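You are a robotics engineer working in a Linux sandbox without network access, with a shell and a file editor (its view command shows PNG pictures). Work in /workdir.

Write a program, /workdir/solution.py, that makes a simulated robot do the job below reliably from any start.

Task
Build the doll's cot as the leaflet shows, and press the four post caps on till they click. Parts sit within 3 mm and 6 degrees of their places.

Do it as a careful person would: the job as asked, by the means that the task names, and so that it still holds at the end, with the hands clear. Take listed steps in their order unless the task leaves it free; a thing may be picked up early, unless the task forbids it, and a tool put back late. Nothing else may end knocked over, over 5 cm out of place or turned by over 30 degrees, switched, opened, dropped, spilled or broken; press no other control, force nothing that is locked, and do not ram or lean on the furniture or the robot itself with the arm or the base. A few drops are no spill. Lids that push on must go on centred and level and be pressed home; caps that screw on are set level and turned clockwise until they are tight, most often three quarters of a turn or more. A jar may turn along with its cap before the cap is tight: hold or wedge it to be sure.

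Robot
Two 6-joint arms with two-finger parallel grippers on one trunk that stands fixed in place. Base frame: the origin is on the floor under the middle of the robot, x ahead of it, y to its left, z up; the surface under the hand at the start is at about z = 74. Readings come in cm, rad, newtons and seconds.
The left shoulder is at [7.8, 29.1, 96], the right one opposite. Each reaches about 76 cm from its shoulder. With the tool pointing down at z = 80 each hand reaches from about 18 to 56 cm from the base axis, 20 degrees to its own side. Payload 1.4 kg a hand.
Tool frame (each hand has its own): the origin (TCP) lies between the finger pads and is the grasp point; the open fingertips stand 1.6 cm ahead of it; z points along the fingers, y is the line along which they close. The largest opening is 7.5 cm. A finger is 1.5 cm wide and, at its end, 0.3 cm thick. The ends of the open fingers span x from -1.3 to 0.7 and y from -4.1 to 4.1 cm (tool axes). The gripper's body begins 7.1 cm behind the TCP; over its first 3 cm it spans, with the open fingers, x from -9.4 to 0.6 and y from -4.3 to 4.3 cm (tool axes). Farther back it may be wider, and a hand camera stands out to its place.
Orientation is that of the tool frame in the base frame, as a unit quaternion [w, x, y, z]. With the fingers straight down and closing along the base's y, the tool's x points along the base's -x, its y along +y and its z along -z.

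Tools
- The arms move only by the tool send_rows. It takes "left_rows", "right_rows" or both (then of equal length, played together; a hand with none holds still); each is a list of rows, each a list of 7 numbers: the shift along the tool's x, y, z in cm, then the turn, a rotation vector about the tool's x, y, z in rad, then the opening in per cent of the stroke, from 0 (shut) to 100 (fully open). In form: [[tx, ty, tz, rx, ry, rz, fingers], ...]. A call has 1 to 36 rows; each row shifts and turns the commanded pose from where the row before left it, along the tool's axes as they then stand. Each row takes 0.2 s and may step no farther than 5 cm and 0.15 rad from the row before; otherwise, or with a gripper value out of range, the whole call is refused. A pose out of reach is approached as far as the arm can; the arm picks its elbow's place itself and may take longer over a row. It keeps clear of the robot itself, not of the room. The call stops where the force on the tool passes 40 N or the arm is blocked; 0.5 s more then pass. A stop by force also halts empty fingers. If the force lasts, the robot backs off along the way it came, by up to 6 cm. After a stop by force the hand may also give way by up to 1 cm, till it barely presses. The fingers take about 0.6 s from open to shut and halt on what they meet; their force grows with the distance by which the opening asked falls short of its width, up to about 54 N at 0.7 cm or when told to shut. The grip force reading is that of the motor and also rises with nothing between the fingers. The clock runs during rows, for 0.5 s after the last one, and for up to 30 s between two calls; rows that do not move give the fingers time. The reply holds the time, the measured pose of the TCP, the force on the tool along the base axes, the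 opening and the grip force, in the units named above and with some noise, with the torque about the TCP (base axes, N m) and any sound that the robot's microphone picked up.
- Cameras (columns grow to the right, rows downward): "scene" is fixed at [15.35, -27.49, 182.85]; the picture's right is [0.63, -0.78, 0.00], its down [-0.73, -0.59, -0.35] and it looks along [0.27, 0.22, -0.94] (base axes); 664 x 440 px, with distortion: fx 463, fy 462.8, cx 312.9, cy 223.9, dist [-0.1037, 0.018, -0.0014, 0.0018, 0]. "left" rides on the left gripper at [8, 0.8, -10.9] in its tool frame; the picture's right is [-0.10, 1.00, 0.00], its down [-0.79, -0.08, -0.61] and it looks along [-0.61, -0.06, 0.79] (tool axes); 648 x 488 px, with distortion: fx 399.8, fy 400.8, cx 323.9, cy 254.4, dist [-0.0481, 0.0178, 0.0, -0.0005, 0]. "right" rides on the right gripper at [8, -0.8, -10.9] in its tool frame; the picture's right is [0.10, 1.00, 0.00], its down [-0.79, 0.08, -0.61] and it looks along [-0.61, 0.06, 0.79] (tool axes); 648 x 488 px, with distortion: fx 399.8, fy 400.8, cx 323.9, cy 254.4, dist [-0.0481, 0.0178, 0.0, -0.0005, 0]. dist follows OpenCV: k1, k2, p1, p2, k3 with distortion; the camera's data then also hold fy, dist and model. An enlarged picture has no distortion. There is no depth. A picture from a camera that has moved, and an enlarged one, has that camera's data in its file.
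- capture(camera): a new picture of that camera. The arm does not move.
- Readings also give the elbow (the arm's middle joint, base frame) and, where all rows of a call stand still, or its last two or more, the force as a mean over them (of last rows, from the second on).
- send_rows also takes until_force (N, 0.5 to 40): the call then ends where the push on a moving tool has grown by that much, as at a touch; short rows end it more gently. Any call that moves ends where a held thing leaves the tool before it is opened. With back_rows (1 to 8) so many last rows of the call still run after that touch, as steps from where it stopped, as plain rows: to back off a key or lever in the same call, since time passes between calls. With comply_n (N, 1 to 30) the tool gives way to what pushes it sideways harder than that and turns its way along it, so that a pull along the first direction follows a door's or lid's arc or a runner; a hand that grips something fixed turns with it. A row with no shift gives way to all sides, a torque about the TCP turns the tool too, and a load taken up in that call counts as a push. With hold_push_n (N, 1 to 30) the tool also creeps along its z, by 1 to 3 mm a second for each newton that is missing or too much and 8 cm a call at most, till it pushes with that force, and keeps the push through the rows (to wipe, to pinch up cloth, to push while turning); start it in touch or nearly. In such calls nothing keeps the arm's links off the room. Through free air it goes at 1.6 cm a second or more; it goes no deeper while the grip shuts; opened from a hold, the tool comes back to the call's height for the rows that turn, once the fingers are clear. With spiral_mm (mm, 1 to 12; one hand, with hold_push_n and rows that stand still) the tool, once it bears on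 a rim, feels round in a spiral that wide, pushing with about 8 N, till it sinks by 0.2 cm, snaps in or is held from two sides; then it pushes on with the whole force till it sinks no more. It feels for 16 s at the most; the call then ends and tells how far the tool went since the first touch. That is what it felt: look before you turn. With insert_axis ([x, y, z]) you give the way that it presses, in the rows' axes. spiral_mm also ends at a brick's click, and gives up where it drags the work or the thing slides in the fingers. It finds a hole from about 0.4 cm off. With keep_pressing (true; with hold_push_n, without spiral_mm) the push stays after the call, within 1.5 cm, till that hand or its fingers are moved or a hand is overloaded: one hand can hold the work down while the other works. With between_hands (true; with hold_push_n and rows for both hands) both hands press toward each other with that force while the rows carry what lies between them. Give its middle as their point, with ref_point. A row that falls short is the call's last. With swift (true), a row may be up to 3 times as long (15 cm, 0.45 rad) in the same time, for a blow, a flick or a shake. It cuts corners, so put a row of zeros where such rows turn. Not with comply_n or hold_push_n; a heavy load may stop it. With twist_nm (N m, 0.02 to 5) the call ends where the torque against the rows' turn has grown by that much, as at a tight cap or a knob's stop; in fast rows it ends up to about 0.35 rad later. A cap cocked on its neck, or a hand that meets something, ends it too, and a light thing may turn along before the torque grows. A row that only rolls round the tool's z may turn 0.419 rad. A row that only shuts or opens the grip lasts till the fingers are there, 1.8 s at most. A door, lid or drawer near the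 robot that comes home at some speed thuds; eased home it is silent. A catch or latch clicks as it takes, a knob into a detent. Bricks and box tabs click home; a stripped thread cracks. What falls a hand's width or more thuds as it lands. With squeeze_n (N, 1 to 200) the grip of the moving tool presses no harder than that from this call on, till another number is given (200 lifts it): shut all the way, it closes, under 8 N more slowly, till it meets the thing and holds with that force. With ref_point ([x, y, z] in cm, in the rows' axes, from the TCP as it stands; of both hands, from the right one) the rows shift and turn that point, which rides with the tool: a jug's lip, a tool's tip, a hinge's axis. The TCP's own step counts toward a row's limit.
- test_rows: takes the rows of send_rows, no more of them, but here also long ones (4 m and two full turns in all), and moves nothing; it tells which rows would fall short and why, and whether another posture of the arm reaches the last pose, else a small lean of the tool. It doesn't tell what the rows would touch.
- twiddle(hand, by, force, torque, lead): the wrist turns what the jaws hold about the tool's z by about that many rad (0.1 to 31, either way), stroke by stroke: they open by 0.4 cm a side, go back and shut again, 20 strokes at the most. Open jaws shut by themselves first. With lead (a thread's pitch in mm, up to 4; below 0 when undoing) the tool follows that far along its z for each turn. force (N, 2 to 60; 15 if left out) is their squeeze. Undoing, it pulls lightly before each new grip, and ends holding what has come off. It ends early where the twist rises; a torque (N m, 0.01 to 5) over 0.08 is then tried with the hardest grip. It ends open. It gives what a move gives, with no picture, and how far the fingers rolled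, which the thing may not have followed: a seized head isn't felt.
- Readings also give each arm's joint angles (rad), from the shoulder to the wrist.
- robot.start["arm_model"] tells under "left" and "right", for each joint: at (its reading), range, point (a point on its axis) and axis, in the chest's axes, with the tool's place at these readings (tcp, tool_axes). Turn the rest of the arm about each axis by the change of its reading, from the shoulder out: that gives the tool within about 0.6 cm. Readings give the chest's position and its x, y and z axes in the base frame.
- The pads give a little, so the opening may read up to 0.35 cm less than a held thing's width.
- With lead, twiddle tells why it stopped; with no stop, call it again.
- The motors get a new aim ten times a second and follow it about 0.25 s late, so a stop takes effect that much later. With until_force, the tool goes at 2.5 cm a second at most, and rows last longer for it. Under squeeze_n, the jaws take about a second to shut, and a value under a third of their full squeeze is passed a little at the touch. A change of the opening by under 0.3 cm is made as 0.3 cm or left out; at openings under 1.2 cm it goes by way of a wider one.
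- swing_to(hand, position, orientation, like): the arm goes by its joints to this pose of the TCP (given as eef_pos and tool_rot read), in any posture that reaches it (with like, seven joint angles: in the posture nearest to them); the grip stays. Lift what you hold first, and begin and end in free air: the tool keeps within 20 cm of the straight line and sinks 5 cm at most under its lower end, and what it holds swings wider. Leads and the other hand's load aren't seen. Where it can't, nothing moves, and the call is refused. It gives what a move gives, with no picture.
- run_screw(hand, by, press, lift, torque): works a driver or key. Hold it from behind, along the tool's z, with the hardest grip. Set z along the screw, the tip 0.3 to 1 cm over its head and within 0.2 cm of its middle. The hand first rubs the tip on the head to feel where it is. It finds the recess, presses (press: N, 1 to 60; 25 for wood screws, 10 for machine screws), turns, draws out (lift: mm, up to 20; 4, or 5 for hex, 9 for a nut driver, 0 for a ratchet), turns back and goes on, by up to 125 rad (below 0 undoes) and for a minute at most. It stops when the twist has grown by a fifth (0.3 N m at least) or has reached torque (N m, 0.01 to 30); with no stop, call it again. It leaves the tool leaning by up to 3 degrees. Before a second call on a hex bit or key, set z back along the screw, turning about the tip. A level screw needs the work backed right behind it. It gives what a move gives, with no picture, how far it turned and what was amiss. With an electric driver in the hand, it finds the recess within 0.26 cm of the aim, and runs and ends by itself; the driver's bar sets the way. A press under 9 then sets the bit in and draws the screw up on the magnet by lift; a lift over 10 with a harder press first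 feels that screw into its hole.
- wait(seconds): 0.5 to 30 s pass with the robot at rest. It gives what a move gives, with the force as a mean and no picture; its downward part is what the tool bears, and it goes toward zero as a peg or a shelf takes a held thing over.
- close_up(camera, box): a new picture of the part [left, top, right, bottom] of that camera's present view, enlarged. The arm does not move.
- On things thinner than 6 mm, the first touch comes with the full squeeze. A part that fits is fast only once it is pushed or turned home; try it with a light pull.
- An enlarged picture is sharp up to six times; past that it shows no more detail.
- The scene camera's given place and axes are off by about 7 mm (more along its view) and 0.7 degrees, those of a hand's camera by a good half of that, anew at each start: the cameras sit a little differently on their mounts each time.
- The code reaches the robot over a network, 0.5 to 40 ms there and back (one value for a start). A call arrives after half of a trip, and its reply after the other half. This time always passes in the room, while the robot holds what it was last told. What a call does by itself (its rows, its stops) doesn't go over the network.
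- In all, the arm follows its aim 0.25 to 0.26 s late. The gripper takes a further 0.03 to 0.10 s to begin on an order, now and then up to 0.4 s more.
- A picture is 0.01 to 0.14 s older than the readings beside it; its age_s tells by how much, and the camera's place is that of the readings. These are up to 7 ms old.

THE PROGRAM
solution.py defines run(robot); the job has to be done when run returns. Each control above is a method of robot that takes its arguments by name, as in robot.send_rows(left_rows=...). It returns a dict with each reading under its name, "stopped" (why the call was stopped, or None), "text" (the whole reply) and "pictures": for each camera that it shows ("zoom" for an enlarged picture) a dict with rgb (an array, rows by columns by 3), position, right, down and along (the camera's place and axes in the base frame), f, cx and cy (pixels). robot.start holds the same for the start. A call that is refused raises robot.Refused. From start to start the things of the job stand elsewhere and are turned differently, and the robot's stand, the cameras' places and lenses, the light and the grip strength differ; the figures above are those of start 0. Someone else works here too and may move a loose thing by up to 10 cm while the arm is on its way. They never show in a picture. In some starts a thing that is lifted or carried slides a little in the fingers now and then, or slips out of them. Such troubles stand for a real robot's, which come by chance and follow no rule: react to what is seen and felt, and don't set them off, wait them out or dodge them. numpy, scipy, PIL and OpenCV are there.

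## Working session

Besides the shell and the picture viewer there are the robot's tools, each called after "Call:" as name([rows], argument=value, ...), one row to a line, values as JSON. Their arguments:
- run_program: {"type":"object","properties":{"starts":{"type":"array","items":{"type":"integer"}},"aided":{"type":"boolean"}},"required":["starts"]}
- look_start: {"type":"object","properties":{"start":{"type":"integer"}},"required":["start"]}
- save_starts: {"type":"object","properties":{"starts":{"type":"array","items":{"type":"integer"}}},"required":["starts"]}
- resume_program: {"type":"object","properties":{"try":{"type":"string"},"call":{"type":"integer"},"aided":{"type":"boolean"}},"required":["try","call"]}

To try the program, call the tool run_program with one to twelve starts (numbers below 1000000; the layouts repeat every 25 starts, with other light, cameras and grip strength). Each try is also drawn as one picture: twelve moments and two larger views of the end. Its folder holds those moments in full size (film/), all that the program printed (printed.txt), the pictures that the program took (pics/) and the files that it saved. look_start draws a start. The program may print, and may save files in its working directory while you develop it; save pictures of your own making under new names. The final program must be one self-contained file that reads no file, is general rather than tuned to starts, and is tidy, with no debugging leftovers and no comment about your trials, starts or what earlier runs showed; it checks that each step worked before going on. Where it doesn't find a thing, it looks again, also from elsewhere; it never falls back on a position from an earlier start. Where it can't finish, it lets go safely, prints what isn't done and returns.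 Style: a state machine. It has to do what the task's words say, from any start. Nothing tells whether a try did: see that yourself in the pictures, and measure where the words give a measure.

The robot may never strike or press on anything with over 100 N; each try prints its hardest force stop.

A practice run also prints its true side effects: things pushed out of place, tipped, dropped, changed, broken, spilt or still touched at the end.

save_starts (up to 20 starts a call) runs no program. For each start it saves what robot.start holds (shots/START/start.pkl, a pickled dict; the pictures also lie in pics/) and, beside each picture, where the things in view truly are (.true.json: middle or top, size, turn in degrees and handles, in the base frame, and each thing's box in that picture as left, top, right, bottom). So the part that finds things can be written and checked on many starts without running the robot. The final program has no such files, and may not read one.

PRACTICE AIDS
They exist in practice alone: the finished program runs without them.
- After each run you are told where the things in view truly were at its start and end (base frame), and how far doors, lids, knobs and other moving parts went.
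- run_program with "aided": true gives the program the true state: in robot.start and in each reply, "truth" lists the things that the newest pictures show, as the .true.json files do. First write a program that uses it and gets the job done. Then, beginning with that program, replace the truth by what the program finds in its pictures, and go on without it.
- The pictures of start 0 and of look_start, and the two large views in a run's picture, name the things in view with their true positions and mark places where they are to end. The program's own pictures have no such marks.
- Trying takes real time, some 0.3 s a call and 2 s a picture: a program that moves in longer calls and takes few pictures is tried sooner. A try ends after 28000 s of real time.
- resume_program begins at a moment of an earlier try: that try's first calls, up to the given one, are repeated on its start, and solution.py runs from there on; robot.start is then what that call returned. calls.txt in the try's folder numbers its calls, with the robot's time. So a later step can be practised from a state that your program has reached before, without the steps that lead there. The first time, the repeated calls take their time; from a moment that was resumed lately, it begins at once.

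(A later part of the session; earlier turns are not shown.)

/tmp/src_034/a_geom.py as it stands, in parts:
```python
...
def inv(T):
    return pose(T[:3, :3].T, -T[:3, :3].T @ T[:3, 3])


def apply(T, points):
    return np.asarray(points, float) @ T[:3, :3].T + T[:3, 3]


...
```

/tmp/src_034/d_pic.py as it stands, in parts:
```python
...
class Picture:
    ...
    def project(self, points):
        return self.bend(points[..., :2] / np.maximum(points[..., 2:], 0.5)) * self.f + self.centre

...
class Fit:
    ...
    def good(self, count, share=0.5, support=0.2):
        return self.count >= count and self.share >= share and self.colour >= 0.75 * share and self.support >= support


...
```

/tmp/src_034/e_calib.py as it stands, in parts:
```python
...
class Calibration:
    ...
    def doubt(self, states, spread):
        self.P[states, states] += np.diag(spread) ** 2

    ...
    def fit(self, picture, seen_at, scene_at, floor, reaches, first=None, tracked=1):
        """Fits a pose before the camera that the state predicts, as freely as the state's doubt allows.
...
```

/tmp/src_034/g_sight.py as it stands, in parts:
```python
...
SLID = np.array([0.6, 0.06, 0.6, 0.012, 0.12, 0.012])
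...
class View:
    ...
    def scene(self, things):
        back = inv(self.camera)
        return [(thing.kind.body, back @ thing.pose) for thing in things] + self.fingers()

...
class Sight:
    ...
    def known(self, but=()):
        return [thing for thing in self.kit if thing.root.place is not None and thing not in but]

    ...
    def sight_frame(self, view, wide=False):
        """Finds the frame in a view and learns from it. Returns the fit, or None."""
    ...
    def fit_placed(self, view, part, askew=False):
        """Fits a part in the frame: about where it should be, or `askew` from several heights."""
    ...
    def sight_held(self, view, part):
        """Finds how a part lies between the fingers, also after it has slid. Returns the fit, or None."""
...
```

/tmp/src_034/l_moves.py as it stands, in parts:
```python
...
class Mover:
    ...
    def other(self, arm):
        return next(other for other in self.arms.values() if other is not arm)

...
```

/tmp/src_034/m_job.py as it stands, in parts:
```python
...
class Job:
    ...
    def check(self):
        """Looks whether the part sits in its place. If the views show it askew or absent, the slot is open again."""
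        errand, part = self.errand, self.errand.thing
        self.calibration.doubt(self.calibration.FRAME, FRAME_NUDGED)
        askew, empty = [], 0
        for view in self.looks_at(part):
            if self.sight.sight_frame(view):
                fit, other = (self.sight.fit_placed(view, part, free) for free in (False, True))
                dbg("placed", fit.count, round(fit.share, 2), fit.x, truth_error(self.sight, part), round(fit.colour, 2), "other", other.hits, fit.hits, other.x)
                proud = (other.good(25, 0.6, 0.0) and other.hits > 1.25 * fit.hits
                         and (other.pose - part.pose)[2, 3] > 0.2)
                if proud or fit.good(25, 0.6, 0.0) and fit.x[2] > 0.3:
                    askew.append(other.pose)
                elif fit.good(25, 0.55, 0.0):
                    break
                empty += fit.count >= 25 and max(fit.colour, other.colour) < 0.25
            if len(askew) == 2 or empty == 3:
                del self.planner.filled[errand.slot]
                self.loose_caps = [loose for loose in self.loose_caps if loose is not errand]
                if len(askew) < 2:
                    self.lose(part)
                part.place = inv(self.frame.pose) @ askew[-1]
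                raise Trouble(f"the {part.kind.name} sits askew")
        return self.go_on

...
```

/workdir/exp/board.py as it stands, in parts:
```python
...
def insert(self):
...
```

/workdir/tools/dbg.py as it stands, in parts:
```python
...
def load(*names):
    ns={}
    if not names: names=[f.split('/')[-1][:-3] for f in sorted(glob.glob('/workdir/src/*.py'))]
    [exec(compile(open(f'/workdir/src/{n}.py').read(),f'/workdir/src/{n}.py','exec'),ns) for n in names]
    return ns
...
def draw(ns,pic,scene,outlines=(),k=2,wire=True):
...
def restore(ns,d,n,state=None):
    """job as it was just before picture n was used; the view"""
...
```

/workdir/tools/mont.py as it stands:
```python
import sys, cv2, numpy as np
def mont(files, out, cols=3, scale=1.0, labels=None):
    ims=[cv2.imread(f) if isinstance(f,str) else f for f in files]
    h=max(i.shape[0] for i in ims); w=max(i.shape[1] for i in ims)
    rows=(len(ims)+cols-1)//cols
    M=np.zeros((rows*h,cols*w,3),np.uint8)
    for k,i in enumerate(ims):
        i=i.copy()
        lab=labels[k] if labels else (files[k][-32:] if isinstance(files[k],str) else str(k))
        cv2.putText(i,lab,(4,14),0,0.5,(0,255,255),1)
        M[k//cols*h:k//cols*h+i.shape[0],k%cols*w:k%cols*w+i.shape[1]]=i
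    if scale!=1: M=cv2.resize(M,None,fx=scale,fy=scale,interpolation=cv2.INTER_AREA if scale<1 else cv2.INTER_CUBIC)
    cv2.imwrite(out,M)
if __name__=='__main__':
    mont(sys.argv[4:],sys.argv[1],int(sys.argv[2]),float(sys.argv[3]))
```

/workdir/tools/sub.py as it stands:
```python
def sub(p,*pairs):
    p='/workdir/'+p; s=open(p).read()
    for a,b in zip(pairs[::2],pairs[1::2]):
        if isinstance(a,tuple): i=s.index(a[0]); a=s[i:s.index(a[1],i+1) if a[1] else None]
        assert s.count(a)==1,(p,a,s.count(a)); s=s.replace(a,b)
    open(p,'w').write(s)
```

```bash
cd /workdir && cat src/d_pic.py
```

```text
# ---------------------------------------------------------------- pictures


def ramp(value, zero, one):
    return np.clip((value - zero) / (one - zero), 0, 1)


def chroma(rgb):
    """Warmth (red over blue), greenness and brightness, all logarithmic."""
    r, g, b = np.moveaxis(np.log(np.maximum(rgb, 0) + 6), -1, 0)
    return r - b, g - (r + b) / 2, (r + g + b) / 3


class Picture:
    """A picture with its lens."""

    def __init__(self, data, grey=None):
        self.rgb = np.asarray(data["rgb"], np.float32)
        self.height, self.width = self.rgb.shape[:2]
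        self.f = np.array([data["f"], data.get("fy", data["f"])], float)
        self.centre = np.array([data["cx"], data["cy"]], float)
        self.dist = np.asarray(data.get("dist", np.zeros(5)), float)
        self.grey = self.find_grey() if grey is None else grey
        self.masks = {}

    def find_grey(self):
        """The colour cast, taken from the many grey things in view."""
        warm, green, bright = chroma(cv2.resize(self.rgb, None, fx=0.2, fy=0.2, interpolation=cv2.INTER_AREA))
        grey = np.array([-0.08, 0.02])
        for width in (0.3, 0.15, 0.12):
            near = (abs(warm - grey[0]) < width) & (abs(green - grey[1]) < 0.08) & (bright < 5.4)
            if near.any():
                grey = np.array([np.median(warm[near]), np.median(green[near])])
        return grey

    def bend(self, xy):
        k1, k2, p1, p2, k3 = self.dist
        x, y = xy[..., 0], xy[..., 1]
        r2 = np.minimum(x * x + y * y, 2.0)
        k = 1 + r2 * (k1 + r2 * (k2 + r2 * k3))
        return np.stack([x * k + 2 * p1 * x * y + p2 * (r2 + 2 * x * x),
                         y * k + 2 * p2 * x * y + p1 * (r2 + 2 * y * y)], -1)

    def project(self, points):
        return self.bend(points[..., :2] / np.maximum(points[..., 2:], 0.5)) * self.f + self.centre

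    def rays(self, pixels):
        bent = (np.asarray(pixels, float) - self.centre) / self.f
        xy = bent.copy()
        for _ in range(6):
            xy += bent - self.bend(xy)
        return unit(np.concatenate([xy, np.ones_like(xy[..., :1])], -1))

    def inside(self, pixels, margin=0.0):
        return ((pixels >= margin) & (pixels <= [self.width - 1 - margin, self.height - 1 - margin])).all(-1)

    def sample(self, pixels):
        at = np.asarray(pixels, np.float32)
        return cv2.remap(self.rgb, at[..., 0], at[..., 1], cv2.INTER_CUBIC, borderMode=cv2.BORDER_REPLICATE)

    def likeness(self, material, rgb):
        """Grows by about one from the surroundings to the material."""
        warm, green, bright = chroma(rgb)
        warm, green = warm - self.grey[0], green - self.grey[1]
        if material == WOOD:
            return ramp(warm, 0.12, 0.45) * ramp(green, -0.1, -0.02)
        if material == BROWN:
            return ramp(warm, 0.1, 0.35) * ramp(green, -0.2, -0.12)
        if material == BLUE:
            return ramp(warm, -0.1, -0.27)
        if material == YELLOW:
            return ramp(warm, 0.2, 0.5) * ramp(green - 0.15 * warm, 0.03, 0.09)
        if material == PINK:
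            return ramp(green, -0.06, -0.16)
        if material == GREEN:
            return ramp(green - 0.3 * np.maximum(warm, 0), 0.05, 0.14)
        tint = np.minimum(np.hypot(np.maximum(abs(warm) - 0.1, 0), 2 * np.maximum(abs(green) - 0.03, 0)), 0.5)
        if material == WHITE:
            return 1.6 * bright - 2.5 * tint
        if material == METAL:
            return -1.6 * bright - 2.0 * tint
        return -1.2 * bright

    def mask(self, material, shrink):
        """The likeness of each pixel of a picture that is so many times smaller."""
        if (material, shrink) not in self.masks:
            small = cv2.resize(self.rgb, None, fx=1 / shrink, fy=1 / shrink, interpolation=cv2.INTER_AREA)
            like = self.likeness(material, small).astype(np.float32)
            self.masks[material, shrink] = cv2.GaussianBlur(like, (0, 0), 0.8)
        return self.masks[material, shrink]

    def cover(self, scene, shrink):
        """Which pixels of a picture that is so many times smaller the scene's bodies cover."""
        covered = np.zeros((self.height // shrink, self.width // shrink), np.uint8)
        for body, T in scene:
            for solid in body.solids:
                corners = apply(T, solid.corners)
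                if (corners[:, 2] > 1).sum() > 2:
                    pixels = np.clip(self.project(corners[corners[:, 2] > 1]), -3000, 3000) / shrink
                    cv2.fillConvexPoly(covered, cv2.convexHull(pixels.astype(np.int32)), 1)
        return cv2.dilate(covered, np.ones((3, 3), np.uint8)) > 0


class Outline:
    """Points on the visible edges of one body of a scene, and where the picture shows them.

    They lie on its silhouette and its creases. The `faint` ones have the same material on both sides.
    """

    def __init__(self, picture, scene, index, most=700):
        body, T = scene[index]
        self.picture, self.index = picture, index
        points, normals = apply(T, body.samples[:, :3]), body.samples[:, 6:].reshape(-1, 2, 3) @ T[:3, :3].T
        facing = (np.einsum("nij,nj->ni", normals, points) < 0).sum(1)
        creases = body.creases & (facing == 2)
        pixels = picture.project(points)
        keep = np.flatnonzero(((facing == 1) | creases) & (points[:, 2] > 2) & picture.inside(pixels, 4))
        if len(keep) > 3 * most:
            keep = keep[np.linspace(0, len(keep) - 1, 3 * most).astype(int)]
        points, pixels, creases = points[keep], pixels[keep], creases[keep]
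        along = unit(picture.project(points + 0.02 * body.samples[keep, 3:6] @ T[:3, :3].T) - pixels)
        across = along[:, ::-1] * [1, -1]
        outward = picture.project(points + 0.02 * normals[keep].sum(1)) - pixels
        across *= np.where((outward * across).sum(1) < 0, -1, 1)[:, None]
        offsets = -0.3, -2.0 - 2.0 * creases[:, None], 1.0, 3.0 + creases[:, None]
        probes = np.vstack([pixels + d * across for d in offsets])
        depth, material = (v.reshape(4, -1) for v in cast(scene, picture.rays(probes)))
        own = body.materials[keep]
        seen = (depth[0] > np.linalg.norm(points, axis=1) - 0.9) & (material[:2] == own).all(0)
        alike, behind = material[2:] == own, depth[2:].min(0) - np.minimum(depth[0], 1e3)
        seen &= (behind > -0.9) & np.where(creases, alike.all(0), ~alike.any(0) | (behind > 1.5))
        self.points, self.materials, self.faint = body.samples[keep[seen], :3], own[seen], alike.any(0)[seen]
        self.blur = np.hypot(0.9, 0.025 * picture.f[0] / points[seen, 2])
        self.pixels, self.across = pixels[seen], across[seen]
        self.found, self.coloured, self.targets = np.zeros(seen.sum(), bool), np.zeros(seen.sum(), bool), self.pixels

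    def search(self, reach):
        """Looks across each point, up to reach pixels, for where its material ends, else for any sharp edge."""
        if not len(self.points):
            return self
        step, half = 0.5, int(2 * reach) + 9
        offsets = np.arange(-half, half + 1) * step
        at = self.pixels[:, None] + offsets[:, None] * self.across[:, None]
        aside = self.across[:, None, ::-1] * [1, -1]
        rgb = sum(self.picture.sample(at + k * aside) for k in (-1, 0, 1)) / 3
        like = np.zeros(rgb.shape[:2])
        for material in np.unique(self.materials):
            like[self.materials == material] = self.picture.likeness(material, rgb[self.materials == material])
        like, logs = (ndimage.gaussian_filter1d(v, 1.0, axis=1) for v in (like, np.log(np.maximum(rgb, 0) + 20)))
        drop = (like[:, 6:-12] - like[:, 12:-6]) * ~self.faint[:, None]
        sharp = np.linalg.norm(1.5 * (logs[:, 6:-12] - logs[:, 12:-6]) - 0.5 * (logs[:, :-18] - logs[:, 18:]), axis=2)
        usable = self.picture.inside(at[:, 9:-9], 2)
        nearness = np.exp(-0.5 * (offsets[9:-9] / (reach + 1)) ** 2)
        strength = (np.tanh(drop) + 0.4 * np.tanh(sharp / 0.2)) * usable * nearness
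        rows, best = np.arange(len(at)), strength.argmax(1)
        self.coloured = (usable & (drop > 0.3))[rows, best]
        self.found = self.coloured | (usable & (sharp > 0.09) & (drop > -0.3))[rows, best]
        window = rgb[rows[:, None], best[:, None] + np.arange(2, 17)]
        contrast = unit(window[:, 1:4].mean(1) - window[:, -4:-1].mean(1))
        slope = np.maximum(-np.diff(np.einsum("nkc,nc->nk", window, contrast), axis=1), 0)
        places, middle = np.arange(-6.5, 7) * step, np.zeros(len(best))
        for _ in range(3):
            weight = slope ** 2 * np.exp(-0.5 * ((places - middle[:, None]) / 1.3) ** 2) + 1e-9
            middle = weight @ places / weight.sum(1)
        self.targets = self.pixels + (offsets[best + 9] + middle)[:, None] * self.across
        return self

    def misses(self, T):
        """How far the found edges lie from the outline at this pose; one is what blur and rounded edges explain."""
        return ((self.picture.project(apply(T, self.points)) - self.targets) * self.across).sum(1) / self.blur


def joined(outlines, name):
    return np.concatenate([getattr(outline, name) for outline in outlines])


class Fit:
    """Moves the first bodies of `scene_of(x)` till their outlines lie on the picture's edges.

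    x is drawn to zero with the spreads `sigma`; `reaches` are the search widths in turn. `share` is the part of
    the outlines that the picture confirms, `colour` the part that has the right colour too, and `support` the
    share for the way of moving that is confirmed least.
    """

    def __init__(self, picture, scene_of, sigma, reaches=(12, 6, 3, 2), tracked=1, start=None):
        sigma = np.asarray(sigma, float)
        self.x = np.zeros(len(sigma)) if start is None else start
        held = np.diag(sigma ** -2.0)
        for reach in reaches:
            scene = scene_of(self.x)
            self.outlines = [Outline(picture, scene, i).search(reach) for i in range(tracked)]
            found, coloured, faint = (joined(self.outlines, name) for name in ("found", "coloured", "faint"))
            trust, miss = np.where(coloured, 0.25, 0.1 * found), self.misses(scene)
            changes = [self.misses(scene_of(self.x + 1e-4 * e)) - miss for e in np.diag(sigma)]
            slope = np.array(changes).T / (1e-4 * sigma)
            for scale in (reach / 2, reach / 4, max(reach / 6, 0.5)):
                weight = trust / (1 + (miss / scale) ** 2) ** 2 / max(scale, 1.0) ** 2
                self.info = slope.T @ (slope * weight[:, None]) + held
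                self.x = self.x - np.linalg.solve(self.info, slope.T @ (weight * miss) + held @ self.x)
                miss = self.misses(scene_of(self.x))
        self.scene = scene_of(self.x)
        hit = found & (abs(miss) < 1.2)
        due = hit | ~faint
        self.count, self.hits, self.share = due.sum(), hit.sum(), hit.sum() / max(due.sum(), 1)
        self.colour = (hit & coloured).sum() / max((~faint).sum(), 1)
        self.support = linalg.eigh(slope[hit].T @ slope[hit] + held, slope[due].T @ slope[due] + held,
                                   eigvals_only=True)[0]

    def misses(self, scene):
        return np.concatenate([o.misses(scene[o.index][1]) for o in self.outlines])

    def good(self, count, share=0.5, support=0.2):
        return self.count >= count and self.share >= share and self.colour >= 0.75 * share and self.support >= support


def slide(picture, scene, reach=60, rolls=(0.0,), shrink=2, tracked=1):
    """The turn before the camera that best lays the first bodies' outlines on their colours, and its score."""
    outlines = [Outline(picture, scene, i, most=200) for i in range(tracked)]
    pixels, across, materials, faint = (joined(outlines, name) for name in ("pixels", "across", "materials", "faint"))
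    used = np.flatnonzero((materials != HOLE) & ~faint)
    if len(used) < 10:
        return np.eye(4), 0.0
    used = used[np.linspace(0, len(used) - 1, min(len(used), 500 // shrink)).astype(int)]
    pixels, across, materials = pixels[used], across[used], materials[used]
    r = max(int(reach / shrink), 1)
    pad = r + 80 // shrink
    masks = {material: np.pad(picture.mask(material, shrink), pad, mode="edge") for material in set(materials)}
    middle, best = pixels.mean(0), (-np.inf,)

    def patch(material, at):
        return masks[material][at[1] - r:at[1] + r + 1, at[0] - r:at[0] + r + 1]

    for roll in rolls:
        R = turn(z=roll)[:2, :2]
        turned = middle + (pixels - middle) @ R.T
        inner, outer = (((turned + 0.5 + d * shrink * across @ R.T) // shrink).astype(int) + pad for d in (-1.4, 1.4))
        score = sum(np.minimum(patch(m, i) - patch(m, o), 1) for m, i, o in zip(materials, inner, outer)) / len(used)
        v, u = np.unravel_index(score.argmax(), score.shape)
        if score[v, u] > best[0]:
            best = (float(score[v, u]), roll, middle + shrink * np.array([u - r, v - r]))
    score, roll, reached = best
    was, now = picture.rays(middle), picture.rays(reached)
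    return turn(*(now * roll)) @ turn(*np.cross(was, now)), score
```

```bash
cd /workdir && cat > /tmp/a.py <<'E'
import sys; sys.path.insert(0,'tools')
from dbg import *
ns=load(); ns['dbg']=lambda *a:None
globals().update({k:v for k,v in ns.items() if not k.startswith('__')})
d='runs/033_start402'; ims=[]
for n in (71,72):
    job,v=restore(ns,d,n); job.sight.sight_frame(v); part=job.errand.thing
    for free in (False,True):
        f=job.sight.fit_placed(v,part,free); print(n,free,f.count,f.hits,f.colour,f.support,(f.pose-part.pose)[:3,3])
        im=draw(ns,v.picture,f.scene,f.outlines,k=2,wire=False); c=(v.picture.project(apply(inv(v.camera)@part.pose,(0,0,5)))*2).astype(int)
        im=cv2.copyMakeBorder(im,300,300,300,300,0); ims.append(im[c[1]+50:c[1]+550,c[0]:c[0]+600])
cv2.imwrite('/tmp/m.png',np.vstack([np.hstack(ims[:2]),np.hstack(ims[2:])]))
E
python3 /tmp/a.py
```

```text
71 False 59 45 0.6981132075471698 0.4418497964820672 [-0.003  0.001 -0.057]
71 True 68 60 0.8392857142857143 0.6975121475743964 [ 0.008 -0.147  0.209]
72 False 34 30 0.7058823529411765 0.04083767912524114 [ 0.    -0.001  0.018]
72 True 75 66 0.4533333333333333 0.47815805463930106 [0.003 0.022 2.466]
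```

View /tmp/m.png

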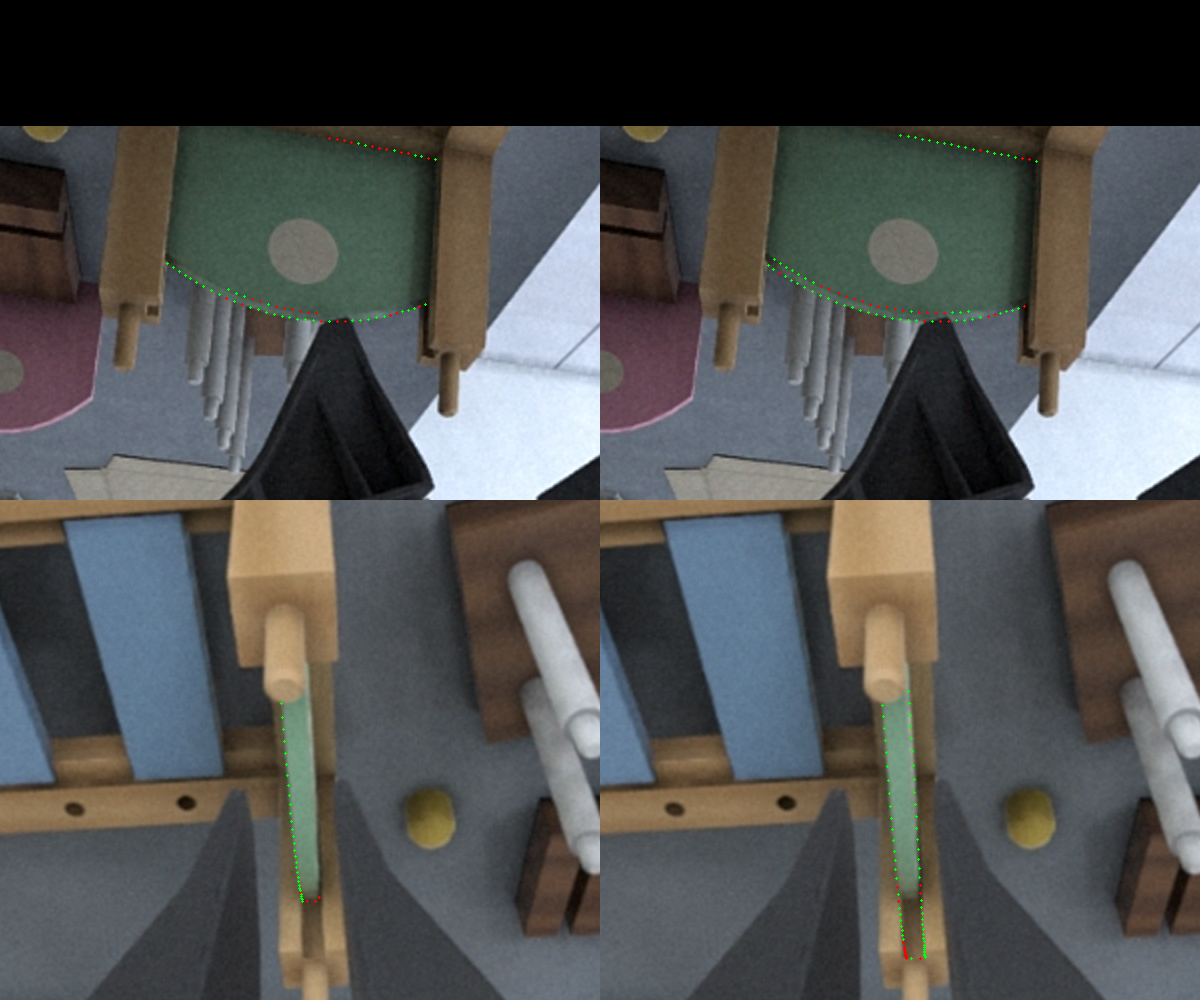

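```bash
cd /workdir && python3 - <<'E'
import sys; sys.path.insert(0,'tools')
from sub import sub
sub('src/m_job.py','''                proud = (other.good(25, 0.6, 0.0) and other.hits > 1.25 * fit.hits
                         and (other.pose - part.pose)[2, 3] > 0.2)''','''                proud = (other.good(25, 0.6, 0.0) and other.hits > 1.25 * fit.hits and other.colour >= fit.colour
                         and (other.pose - part.pose)[2, 3] > 0.25)''')
E
for n in 373 441 579; do sed -n "$((n-10)),$((n+14))p" runs/033_start418/log.txt | grep -v "frame in" | cut -c1-170; echo; done; sed -n "416,440p" runs/033_start402/log.txt | grep -v "frame in" | cut -c1-170
```

```text
[541 p117 108s] == choose
[541 p117 109s] == approach right spindle [48.  4.] to [ 2.3 -6.4  3.8] pitch 0.60 at [0.  0.  8.1] cost 2.7
[545 p118 109s]   loose spindle stand 118 n=955 0.84 0.77 0.71 x=0.1
[547 p119 109s]   loose spindle stand 119 n=695 0.90 0.73 0.80 x=0.1
[547 p119 109s] change [-0.051  0.034 -0.073  0.    -0.001 -0.   ]
[547 p119 109s] == grip
[551 p119 109s] descent [-0.039  0.104 -0.122  0.023 -0.023  0.03 ]
[557 p119 109s] grasp miss [-0.369 -0.157 -0.454 -0.033  0.071  0.026]
[557 p119 109s] TROUBLE the hand is held up at the spindle
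[557 p119 109s] == recover
[561 p119 109s] == choose
[561 p119 110s] == approach right spindle [43.  5.] to [ 2.3 -6.4  3.8] pitch 0.60 at [0.  0.  8.1] cost 2.7
[565 p120 110s]   loose spindle stand 120 n=792 0.85 0.74 0.72 x=0.1
[567 p121 110s]   loose spindle stand 121 n=712 0.87 0.69 0.77 x=0.1
[567 p121 110s] change [-0.004 -0.009  0.005 -0.003  0.    -0.001]
[567 p121 110s] == grip
[571 p121 110s] descent [-0.092 -0.14  -0.275 -0.029 -0.023  0.07 ]
[573 p121 110s] grasp miss [-0.044  0.037  0.07   0.012 -0.019  0.011]
[575 p121 110s] opening 1.08 1.24
[576 p121 110s] == carry right spindle [43.  5.] to [ 2.3 -6.4  3.8] pitch 0.60 at [0.  0.  8.1] cost 2.7

[638 p133 114s] == choose
[638 p133 114s] == approach right spindle [47.  4.] to [-6.9 -6.4  3.8] pitch 0.60 at [0.  0.  8.1] cost 2.2
[642 p134 115s]   loose spindle stand 134 n=595 0.84 0.77 0.64 x=0.1
[644 p135 115s]   loose spindle stand 135 n=487 0.88 0.61 0.62 x=0.1
[644 p135 115s] change [-0.027 -0.031 -0.01  -0.     0.001 -0.001]
[644 p135 115s] == grip
[648 p135 115s] descent [-0.147  0.098 -0.016  0.008 -0.013  0.016]
[654 p135 115s] grasp miss [-0.407 -0.209 -0.449 -0.048  0.073  0.009]
[654 p135 115s] TROUBLE the hand is held up at the spindle
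[654 p135 115s] == recover
[659 p135 115s] == choose
[659 p135 116s] == approach right spindle [48.  4.] to [-6.9 -6.4  3.8] pitch 0.60 at [0.  0.  8.1] cost 3.1
[663 p136 116s]   loose spindle stand 136 n=599 0.83 0.74 0.66 x=0.1
[665 p137 117s]   loose spindle stand 137 n=653 0.85 0.65 0.73 x=0.3
[665 p137 117s] change [-0.196  0.186 -0.009 -0.001 -0.002 -0.004]
[665 p137 117s] == grip
[668 p137 117s] descent [-0.079  0.005 -0.221  0.013 -0.016 -0.006]
[672 p137 117s] grasp miss [ 0.05   0.114 -0.059  0.045 -0.058  0.012]
[674 p137 117s] opening 1.08 1.24
[675 p137 117s] == carry right spindle [48.  4.] to [-6.9 -6.4  3.8] pitch 0.60 at [0.  0.  8.1] cost 3.1

[838 p168 125s] == choose
[838 p168 125s] == approach right spindle [44. 14.] to [-6.9  6.4  3.8] pitch 0.90 at [0.  0.  7.6] cost 3.1
[842 p169 125s]   loose spindle stand 169 n=343 0.87 0.84 0.68 x=0.3
[844 p170 126s]   loose spindle stand 170 n=141 0.81 0.72 0.48 x=0.1
[844 p170 126s] change [ 0.205 -0.184 -0.118 -0.003 -0.001 -0.003]
[844 p170 126s] == grip
[848 p170 126s] descent [-0.134  0.197 -0.108  0.014 -0.016  0.027]
[854 p170 126s] grasp miss [ 0.118  0.302  0.3    0.065 -0.079  0.014]
[854 p170 126s] TROUBLE the hand is held up at the spindle
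[854 p170 126s] == recover
[859 p170 126s] == choose
[859 p170 126s] == approach right spindle [44. 14.] to [-6.9  6.4  3.8] pitch 0.90 at [0.  0.  7.6] cost 3.8
[863 p171 126s]   loose spindle stand 171 n=351 0.91 0.87 0.73 x=0.3
[865 p172 126s]   loose spindle stand 172 n=154 0.84 0.65 0.60 x=0.3
[865 p172 126s] change [ 0.005 -0.067  0.029  0.001  0.001  0.003]
[865 p172 126s] == grip
[867 p172 126s] descent [ 0.017 -0.011 -0.149  0.001 -0.011  0.011]
[871 p172 126s] grasp miss [ 0.196 -0.049  0.038 -0.024 -0.036 -0.041]
[873 p172 126s] opening 1.08 1.24
[874 p172 126s] == carry right spindle [44. 14.] to [-6.9  6.4  3.8] pitch 0.90 at [0.  0.  7.6] cost 3.8

[636 p132 107s] == choose
[636 p132 107s] == approach right spindle [43. 14.] to [-6.9 -6.4  3.8] pitch 0.60 at [0.  0.  8.1] cost 2.7
[641 p133 107s]   loose spindle stand 133 n=701 0.94 0.93 0.88 x=0.4
[643 p134 108s]   loose spindle stand 134 n=686 0.86 0.80 0.74 x=0.2
[643 p134 108s] change [-0.022  0.089  0.494  0.001  0.005  0.022]
[643 p134 108s] == grip
[646 p134 108s] descent [-0.168 -0.056 -0.412  0.004  0.01   0.028]
[654 p134 108s] grasp miss [-0.369 -0.317 -0.487 -0.051  0.072  0.017]
[654 p134 108s] TROUBLE the hand is held up at the spindle
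[654 p134 108s] == recover
[658 p134 108s] == choose
[658 p134 108s] == approach left spindle [43. 14.] to [-6.9 -6.4  3.8] pitch 0.90 at [0.  0.  7.6] cost 3.8
[663 p135 109s]   loose spindle stand 135 n=638 0.99 0.99 0.94 x=0.1
[665 p136 109s]   loose spindle stand 136 n=225 0.97 0.96 0.71 x=0.2
[665 p136 109s] change [ 0.145 -0.094 -0.234 -0.006 -0.005 -0.002]
[665 p136 109s] == grip
[667 p136 109s] descent [-0.051 -0.156  0.168 -0.062 -0.01  -0.017]
[668 p136 109s] grasp miss [ 0.062 -0.017  0.003  0.003  0.    -0.019]
[670 p136 109s] opening 1.1 1.24
[671 p136 109s] == carry left spindle [43. 14.] to [-6.9 -6.4  3.8] pitch 0.90 at [0.  0.  7.6] cost 3.8
```

```bash
cd /workdir && sed -n "572,830p" runs/033_start412/log.txt | grep -v "frame in" | cut -c1-150 | awk 'NR<36 || /==|press|TROUBLE/'
```

```text
[823 p189 133s]   held in 189 n=84 0.92 0.75 0.49 x=0.1 [ 0.012 -0.009  0.015 -0.001 -0.002  0.   ] ERR None
[830 p191 133s]   held in 191 n=79 0.96 0.73 0.90 x=0.1 [ 0.013 -0.009  0.014 -0.001 -0.001  0.   ] ERR None
[830 p191 133s] miss [-0.115 -0.089 -0.019 -0.018  0.027 -0.005]
[836 p193 134s]   held in 193 n=79 0.91 0.75 0.71 x=0.0 [ 0.015 -0.009  0.012 -0.001 -0.001  0.   ] ERR None
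[836 p193 134s] miss [-0.113  0.141  0.009  0.043  0.026 -0.005]
[842 p195 134s]   held in 195 n=76 0.80 0.70 0.54 x=0.7 [ 0.118  0.004 -0.047 -0.008  0.025  0.004] ERR None
[842 p195 134s] miss [ 0.069 -0.61   0.228 -0.217  0.018 -0.   ]
[847 p195 134s]   press -0.1322677372391723
[851 p197 137s]   held in 197 n=66 0.89 0.73 0.61 x=0.5 [ 0.075 -0.005  0.004 -0.007  0.037  0.003] ERR None
[858 p199 138s]   held in 199 n=78 0.81 0.68 0.09 x=0.5 [ 0.049 -0.01   0.026 -0.005  0.04   0.002] ERR None
[858 p199 138s] miss [-0.046  0.241 -0.038 -0.016  0.026 -0.002]
[864 p201 138s]   held in 201 n=70 0.89 0.79 0.30 x=0.3 [ 0.041 -0.011  0.032 -0.004  0.04   0.002] ERR None
[864 p201 138s] miss [ 0.11  -0.101  0.112 -0.039 -0.017  0.001]
[870 p203 138s]   held in 203 n=68 0.88 0.76 0.56 x=0.3 [ 0.036 -0.011  0.037 -0.005  0.042  0.002] ERR None
[870 p203 138s] miss [ 0.198 -0.104  0.171 -0.023 -0.029  0.006]
[875 p203 138s]   press -0.1770718823953501
[879 p205 139s]   held in 205 n=73 0.92 0.81 0.33 x=0.3 [ 0.031 -0.012  0.039 -0.004  0.043  0.002] ERR None
[886 p207 139s]   held in 207 n=46 0.83 0.65 0.60 x=0.1 [ 0.028 -0.012  0.045 -0.004  0.044  0.002] ERR None
[886 p207 139s] miss [ 0.176 -0.087  0.266 -0.021 -0.031  0.007]
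[890 p209 139s]   held in 209 n=50 0.86 0.68 0.63 x=0.0 [ 0.029 -0.012  0.046 -0.004  0.044  0.001] ERR None
[890 p209 139s] miss [ 0.041 -0.06   0.053 -0.02   0.001 -0.003]
[895 p209 139s]   press -0.2361587363933324
[899 p211 140s]   held in 211 n=57 0.95 0.74 0.85 x=0.0 [ 0.026 -0.012  0.048 -0.004  0.045  0.001] ERR None
[906 p213 140s]   held in 213 n=70 0.71 0.56 0.30 x=0.1 [ 0.026 -0.012  0.046 -0.004  0.045  0.002] ERR None
[906 p213 140s] miss [ 0.021 -0.06  -0.121 -0.007  0.002 -0.007]
[911 p213 140s]   press -0.15346079403236668
[915 p215 140s]   held in 215 n=72 0.82 0.64 0.51 x=0.1 [ 0.023 -0.012  0.048 -0.004  0.046  0.001] ERR None
[920 p217 141s]   held in 217 n=68 0.66 0.51 0.27 x=0.0 [ 0.022 -0.012  0.048 -0.004  0.046  0.001] ERR None
[920 p217 141s] miss [ 0.134  0.044 -0.007 -0.013  0.014  0.001]
[926 p219 141s]   held in 219 n=74 0.84 0.69 0.61 x=0.2 [ 0.022 -0.013  0.045 -0.003  0.045  0.001] ERR None
[926 p219 141s] miss [-0.021  0.147 -0.052  0.021  0.051 -0.005]
[932 p221 141s]   held in 221 n=80 0.82 0.68 0.36 x=0.2 [ 0.019 -0.013  0.049 -0.003  0.049  0.001] ERR None
[932 p221 141s] miss [-0.269  0.105 -0.255 -0.006  0.061 -0.023]
[937 p221 141s]   press -0.17432819320609094
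[941 p223 142s]   held in 223 n=68 0.93 0.78 0.80 x=0.1 [ 0.018 -0.013  0.051 -0.003  0.05   0.001] ERR None
[952 p225 142s]   press -0.23436114723211854
[980 p233 143s]   press -0.20052513575235476
[996 p237 144s]   press -0.15804075808537443
[1018 p243 145s]   press -0.17004862027827694
[1022 p245 145s] TROUBLE the spindle does not go in
[1022 p245 145s] == recover
[1024 p245 145s] == choose
[1024 p245 145s] == carry left spindle [38. -8.] to [-6.9  6.4  3.8] pitch 0.45 at [0.  0.  8.3] cost 1.9
[1032 p248 146s] == enter
[1054 p251 147s]   press -0.17447591596655054
[1070 p254 147s]   press -0.15881693099603633
[1094 p258 148s]   press -0.23092656035265402
[1108 p260 149s]   press -0.10394714940612171
[1122 p262 149s]   press -0.08523309055005934
[1147 p266 150s]   press -0.10179374470703517
[1170 p270 151s]   press -0.17467415130715547
[1189 p273 151s]   press -0.09044460064768312
[1202 p275 152s]   press -0.09478125322573017
[1218 p278 152s]   press -0.14904353544329463
[1221 p279 152s] TROUBLE the spindle does not go in
[1221 p279 152s] == recover
[1223 p279 152s] == choose
[1223 p279 153s] == carry left spindle [37. -7.] to [-6.9  6.4  3.8] pitch 0.45 at [0.  0.  8.3] cost 2.5
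[1229 p282 153s] == enter
[1241 p283 153s]   press -1.1745468747929777
[1241 p283 153s] == seat
[1246 p283 153s] == check
[1247 p284 154s] == go_on
[1247 p284 154s] == choose
[1247 p284 154s] == approach right top rail [ 51. -42.] to [ 0.  -6.4 13.5] pitch 0.75 at [0.  0.  1.7] cost 3.5
[1255 p286 154s] == grip
[1263 p286 155s] == carry right top rail [ 51. -41.] to [ 0.  -6.4 13.5] pitch 0.75 at [0.  0.  1.7] cost 3.5
[1270 p289 155s] == enter
```

```bash
cd /workdir && cat /tmp/dry.txt | cut -c1-330; cat > /tmp/a.py <<'E'
import sys; sys.path.insert(0,'tools')
from dbg import *
ns=load(); ns['dbg']=lambda *a:None
globals().update({k:v for k,v in ns.items() if not k.startswith('__')})
d='runs/033_start412'; ims=[]
for n in (190,191,220,221,268,281):
    job,v=restore(ns,d,n); part=job.errand.thing
    job.sight.sight_frame(v)
    im=draw(ns,v.picture,v.scene(job.sight.known()),k=3); c=(v.picture.project(apply(inv(v.camera)@part.pose,(0,0,4)))*3).astype(int)
    im=cv2.copyMakeBorder(im,400,400,400,400,0); im=im[c[1]+100:c[1]+700,c[0]+180:c[0]+620].copy(); cv2.putText(im,f'{n} {v.hand}',(10,30),0,1,(0,255,255),2); ims.append(im)
    was=job.calibration.x[59:].copy(); job.calibration.doubt(job.calibration.HELD,SLID/4); f=job.sight.sight_held(v,part); print(n,v.hand,was,job.calibration.x[59:],f and (f.count,f.share))
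cv2.imwrite('/tmp/m.png',np.vstack([np.hstack(ims[:3]),np.hstack(ims[3:])]))
E
python3 /tmp/a.py
```

```text
190 right [ 0.013 -0.01   0.015 -0.002 -0.002  0.001] [ 0.013 -0.01   0.015 -0.002 -0.002  0.001] None
191 left [ 0.012 -0.009  0.015 -0.001 -0.002  0.   ] [ 0.02  -0.008  0.009 -0.001  0.001  0.   ] (np.int64(79), np.float64(0.9113924050632911))
220 right [ 0.022 -0.013  0.045 -0.003  0.045  0.001] [ 0.026 -0.016  0.042 -0.003  0.045  0.001] (np.int64(29), np.float64(0.7586206896551724))
221 left [ 0.022 -0.013  0.045 -0.003  0.045  0.001] [ 0.028 -0.013  0.047 -0.003  0.05   0.001] (np.int64(80), np.float64(0.8))
268 left [ 0.061 -0.015 -0.048  0.    -0.002  0.   ] [ 0.062 -0.015 -0.046  0.    -0.002  0.   ] (np.int64(116), np.float64(0.8879310344827587))
281 left [ 0.078 -0.014 -0.061  0.    -0.002  0.   ] [ 0.09  -0.014 -0.047  0.    -0.004  0.001] (np.int64(116), np.float64(0.9568965517241379))
```

View /tmp/m.png

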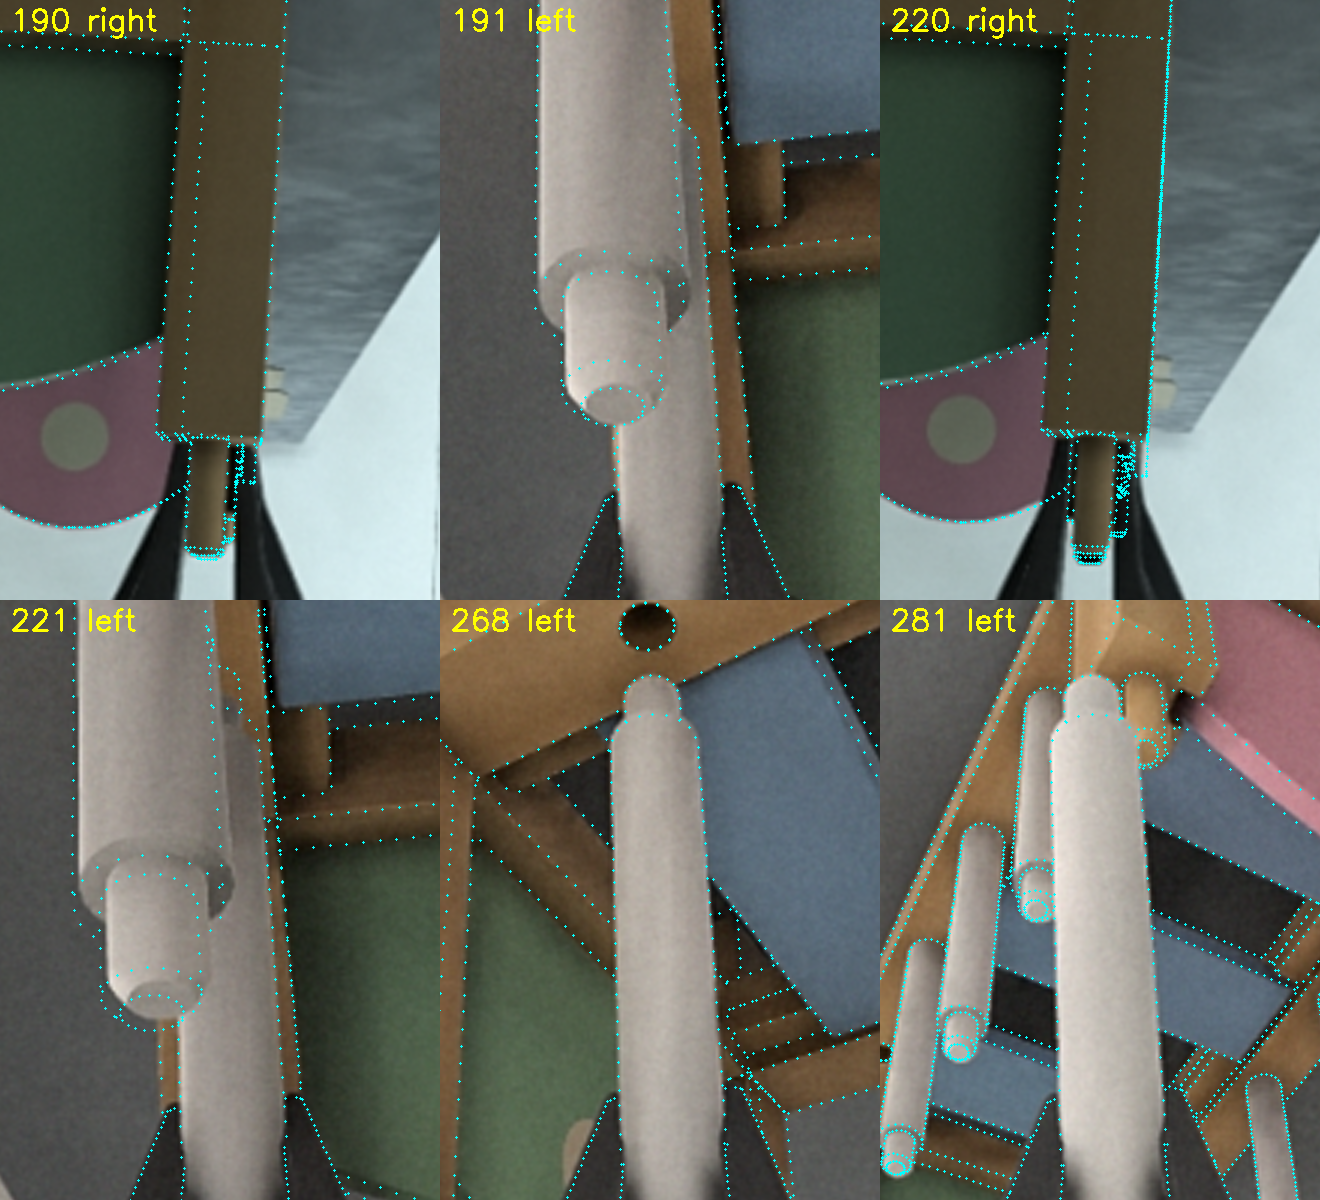

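```bash
cd /workdir && sed -n "686,800p" runs/033_start412/log.txt | cut -c1-150 | awk '/miss|press|==|held/ || NR<12' | cut -c1-130 | head -75; sed -n "555,572p" runs/033_start412/log.txt | cut -c1-150
```

```text
[1022 p245 145s] TROUBLE the spindle does not go in
[1022 p245 145s] == recover
[1024 p245 145s] == choose
[1024 p245 145s] == carry left spindle [38. -8.] to [-6.9  6.4  3.8] pitch 0.45 at [0.  0.  8.3] cost 1.9
[1029 p246 146s] frame in 246 left 549 0.90 0.88 0.79 x=3.5 [44.051 -1.131  1.576]
[1030 p247 146s]   held in 247 n=109 0.81 0.71 0.07 x=0.2 [ 0.005 -0.018  0.053 -0.003  0.049  0.001] ERR None
[1032 p248 146s] frame in 248 left 259 0.91 0.89 0.64 x=1.3 [44.056 -1.115  1.576]
[1032 p248 146s]   held in 248 n=110 0.80 0.73 0.19 x=0.1 [-0.001 -0.019  0.058 -0.003  0.048  0.001] ERR None
[1032 p248 146s] == enter
[1039 p249 146s] frame in 249 left 268 0.88 0.87 0.61 x=0.7 [44.053 -1.112  1.576]
[1039 p249 146s]   held in 249 n=110 0.85 0.78 0.44 x=0.1 [-0.007 -0.021  0.065 -0.004  0.048  0.001] ERR None
[1039 p249 146s] miss [-0.114 -0.054  0.069 -0.009  0.014  0.005]
[1044 p250 146s]   held in 250 n=110 0.84 0.79 0.58 x=0.2 [-0.013 -0.022  0.07  -0.004  0.047  0.001] ERR None
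[1044 p250 146s] miss [ 0.032 -0.142  0.146 -0.015  0.005 -0.013]
[1049 p251 147s]   held in 251 n=110 0.85 0.75 0.33 x=0.1 [-0.017 -0.023  0.075 -0.004  0.047  0.001] ERR None
[1049 p251 147s] miss [-0.041  0.071 -0.004  0.013  0.004 -0.004]
[1054 p251 147s]   press -0.17447591596655054
[1057 p252 147s]   held in 252 n=109 0.81 0.77 0.23 x=0.1 [-0.02  -0.024  0.078 -0.004  0.047  0.001] ERR None
[1063 p253 147s]   held in 253 n=109 0.85 0.77 0.40 x=0.1 [-0.024 -0.025  0.081 -0.004  0.046  0.002] ERR None
[1063 p253 147s] miss [ 0.243 -0.149  0.141 -0.026 -0.042  0.013]
[1065 p254 147s]   held in 254 n=108 0.84 0.78 0.40 x=0.0 [-0.026 -0.025  0.083 -0.004  0.046  0.002] ERR None
[1065 p254 147s] miss [ 0.068  0.067 -0.006  0.008 -0.006  0.004]
[1070 p254 147s]   press -0.15881693099603633
[1073 p255 148s]   held in 255 n=108 0.82 0.79 0.25 x=0.1 [-0.028 -0.025  0.083 -0.004  0.047  0.001] ERR None
[1079 p256 148s]   held in 256 n=108 0.78 0.73 0.31 x=0.1 [-0.031 -0.025  0.087 -0.004  0.046  0.001] ERR None
[1079 p256 148s] miss [ 0.192  0.054 -0.086 -0.02  -0.006  0.005]
[1084 p257 148s]   held in 257 n=107 0.86 0.81 0.48 x=0.1 [-0.033 -0.025  0.087 -0.004  0.046  0.001] ERR None
[1084 p257 148s] miss [ 0.068 -0.081 -0.111 -0.022  0.001 -0.006]
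[1089 p258 148s]   held in 258 n=107 0.82 0.79 0.47 x=0.1 [-0.032 -0.025  0.089 -0.004  0.046  0.001] ERR None
[1089 p258 148s] miss [-0.059 -0.173 -0.049 -0.026  0.013 -0.004]
[1094 p258 148s]   press -0.23092656035265402
[1097 p259 149s]   held in 259 n=114 0.89 0.82 0.67 x=0.5 [ 0.019 -0.02  -0.001 -0.001  0.001  0.   ] ERR None
[1103 p260 149s]   held in 260 n=115 0.89 0.82 0.74 x=0.1 [ 0.036 -0.019 -0.021 -0.    -0.001  0.   ] ERR None
[1103 p260 149s] miss [-0.026  0.082 -0.09   0.032  0.033 -0.01 ]
[1108 p260 149s]   press -0.10394714940612171
[1111 p261 149s]   held in 261 n=115 0.90 0.79 0.76 x=0.1 [ 0.044 -0.018 -0.029 -0.    -0.002  0.   ] ERR None
[1117 p262 149s]   held in 262 n=115 0.88 0.79 0.66 x=0.1 [ 0.049 -0.017 -0.034 -0.    -0.002  0.   ] ERR None
[1117 p262 149s] miss [ 0.007  0.094 -0.191  0.     0.007  0.011]
[1122 p262 149s]   press -0.08523309055005934
[1125 p263 149s]   held in 263 n=115 0.88 0.78 0.74 x=0.1 [ 0.053 -0.017 -0.037 -0.    -0.002  0.   ] ERR None
[1131 p264 149s]   held in 264 n=115 0.90 0.83 0.69 x=0.1 [ 0.055 -0.017 -0.037 -0.    -0.002  0.   ] ERR None
[1131 p264 149s] miss [ 0.077  0.065 -0.039 -0.007 -0.001 -0.003]
[1136 p265 150s]   held in 265 n=116 0.88 0.84 0.68 x=0.0 [ 0.056 -0.017 -0.04  -0.    -0.002  0.   ] ERR None
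[1136 p265 150s] miss [-0.28   0.343 -0.417  0.068  0.066  0.024]
[1142 p266 150s]   held in 266 n=116 0.90 0.84 0.75 x=0.1 [ 0.059 -0.016 -0.045 -0.    -0.002  0.   ] ERR None
[1142 p266 150s] miss [-0.14   0.067  0.012  0.013  0.027  0.001]
[1147 p266 150s]   press -0.10179374470703517
[1150 p267 150s]   held in 267 n=116 0.90 0.83 0.78 x=0.1 [ 0.061 -0.015 -0.047  0.    -0.002  0.   ] ERR None
[1156 p268 150s]   held in 268 n=116 0.90 0.84 0.64 x=0.0 [ 0.061 -0.015 -0.046  0.    -0.002  0.   ] ERR None
[1156 p268 150s] miss [-0.056  0.3   -0.261  0.069  0.044  0.017]
[1161 p269 150s]   held in 269 n=116 0.91 0.83 0.82 x=0.1 [ 0.065 -0.015 -0.049  0.    -0.003  0.   ] ERR None
[1161 p269 150s] miss [-0.04   0.134 -0.039  0.024  0.009 -0.004]
[1165 p270 151s]   held in 270 n=116 0.91 0.83 0.76 x=0.0 [ 0.065 -0.015 -0.05  -0.    -0.003  0.   ] ERR None
[1165 p270 151s] miss [ 0.002  0.009 -0.035 -0.     0.003 -0.011]
[1170 p270 151s]   press -0.17467415130715547
[1173 p271 151s]   held in 271 n=116 0.91 0.84 0.74 x=0.1 [ 0.068 -0.015 -0.051 -0.    -0.003  0.   ] ERR None
[1179 p272 151s]   held in 272 n=116 0.92 0.78 0.83 x=0.1 [ 0.069 -0.015 -0.052 -0.    -0.003  0.   ] ERR None
[1179 p272 151s] miss [-0.103  0.002 -0.032  0.005 -0.    -0.024]
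[1184 p273 151s]   held in 273 n=116 0.88 0.77 0.69 x=0.0 [ 0.071 -0.015 -0.054 -0.    -0.003  0.   ] ERR None
[1184 p273 151s] miss [-0.016  0.027  0.113  0.005 -0.013  0.001]
[1189 p273 151s]   press -0.09044460064768312
[1192 p274 151s]   held in 274 n=116 0.91 0.84 0.79 x=0.1 [ 0.072 -0.015 -0.054 -0.    -0.003  0.   ] ERR None
[1197 p275 152s]   held in 275 n=116 0.88 0.80 0.71 x=0.1 [ 0.074 -0.015 -0.055 -0.    -0.003  0.   ] ERR None
[1197 p275 152s] miss [ 0.066  0.069 -0.054  0.021 -0.009  0.007]
[1202 p275 152s]   press -0.09478125322573017
[1205 p276 152s]   held in 276 n=116 0.90 0.84 0.77 x=0.1 [ 0.075 -0.015 -0.058 -0.    -0.002  0.001] ERR None
[1211 p277 152s]   held in 277 n=117 0.89 0.85 0.73 x=0.1 [ 0.077 -0.015 -0.061  0.    -0.002  0.   ] ERR None
[1211 p277 152s] miss [ 0.155  0.009  0.036 -0.017  0.003  0.009]
[1213 p278 152s]   held in 278 n=116 0.88 0.83 0.67 x=0.0 [ 0.078 -0.014 -0.061  0.    -0.002  0.   ] ERR None
[1213 p278 152s] miss [ 0.023 -0.023  0.008 -0.005  0.007  0.005]
[1218 p278 152s]   press -0.14904353544329463
[1221 p279 152s]   held in 279 n=119 0.90 0.83 0.77 x=0.1 [ 0.081 -0.014 -0.062  0.    -0.002  0.   ] ERR None
[1221 p279 152s] == recover
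[1223 p279 152s] == choose
[1223 p279 153s] == carry left spindle [37. -7.] to [-6.9  6.4  3.8] pitch 0.45 at [0.  0.  8.3] cost 2.5
[792 p180 128s] == enter
[799 p181 132s] frame in 181 left None [43.918 -1.189  1.569]
[799 p181 132s]   held in 181 n=71 0.70 0.49 0.30 x=0.2 [ 0.001 -0.009  0.018 -0.001 -0.002  0.   ] ERR None
[803 p183 132s] frame in 182 right 260 0.77 0.76 0.35 x=2.1 [43.969 -1.134  1.571]
[803 p183 132s] frame in 183 left 163 0.56 0.53 0.21 x=1.1 [43.973 -1.133  1.571]
[803 p183 132s]   held in 183 n=57 0.91 0.70 0.74 x=0.1 [ 0.005 -0.009  0.019 -0.001 -0.002  0.   ] ERR None
[803 p183 132s] miss [ 0.146  0.03   0.045 -0.01  -0.002  0.005]
[808 p185 132s] frame in 184 right 260 0.83 0.82 0.38 x=0.9 [43.985 -1.12   1.572]
[808 p185 132s] frame in 185 left 164 0.59 0.57 0.23 x=1.5 [43.989 -1.117  1.572]
[808 p185 132s]   held in 185 n=73 0.90 0.68 0.86 x=0.1 [ 0.007 -0.008  0.019 -0.002 -0.002  0.001] ERR None
[808 p185 132s] miss [ 0.116  0.055  0.033 -0.009 -0.002  0.013]
[814 p187 133s] frame in 186 right 250 0.84 0.84 0.57 x=0.6 [43.996 -1.11   1.572]
[814 p187 133s] frame in 187 left 168 0.64 0.63 0.24 x=0.5 [43.997 -1.11   1.572]
[814 p187 133s]   held in 187 n=49 0.92 0.63 0.88 x=0.1 [ 0.008 -0.009  0.02  -0.002 -0.002  0.001] ERR None
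[814 p187 133s] miss [ 0.314 -0.315  0.361 -0.051 -0.068 -0.017]
[819 p187 133s]   press -0.17236971723800987
[823 p189 133s] frame in 188 right 254 0.88 0.86 0.46 x=0.6 [44.021 -1.084  1.575]
[823 p189 133s] frame in 189 left 182 0.63 0.61 0.30 x=1.2 [44.006 -1.108  1.576]
```

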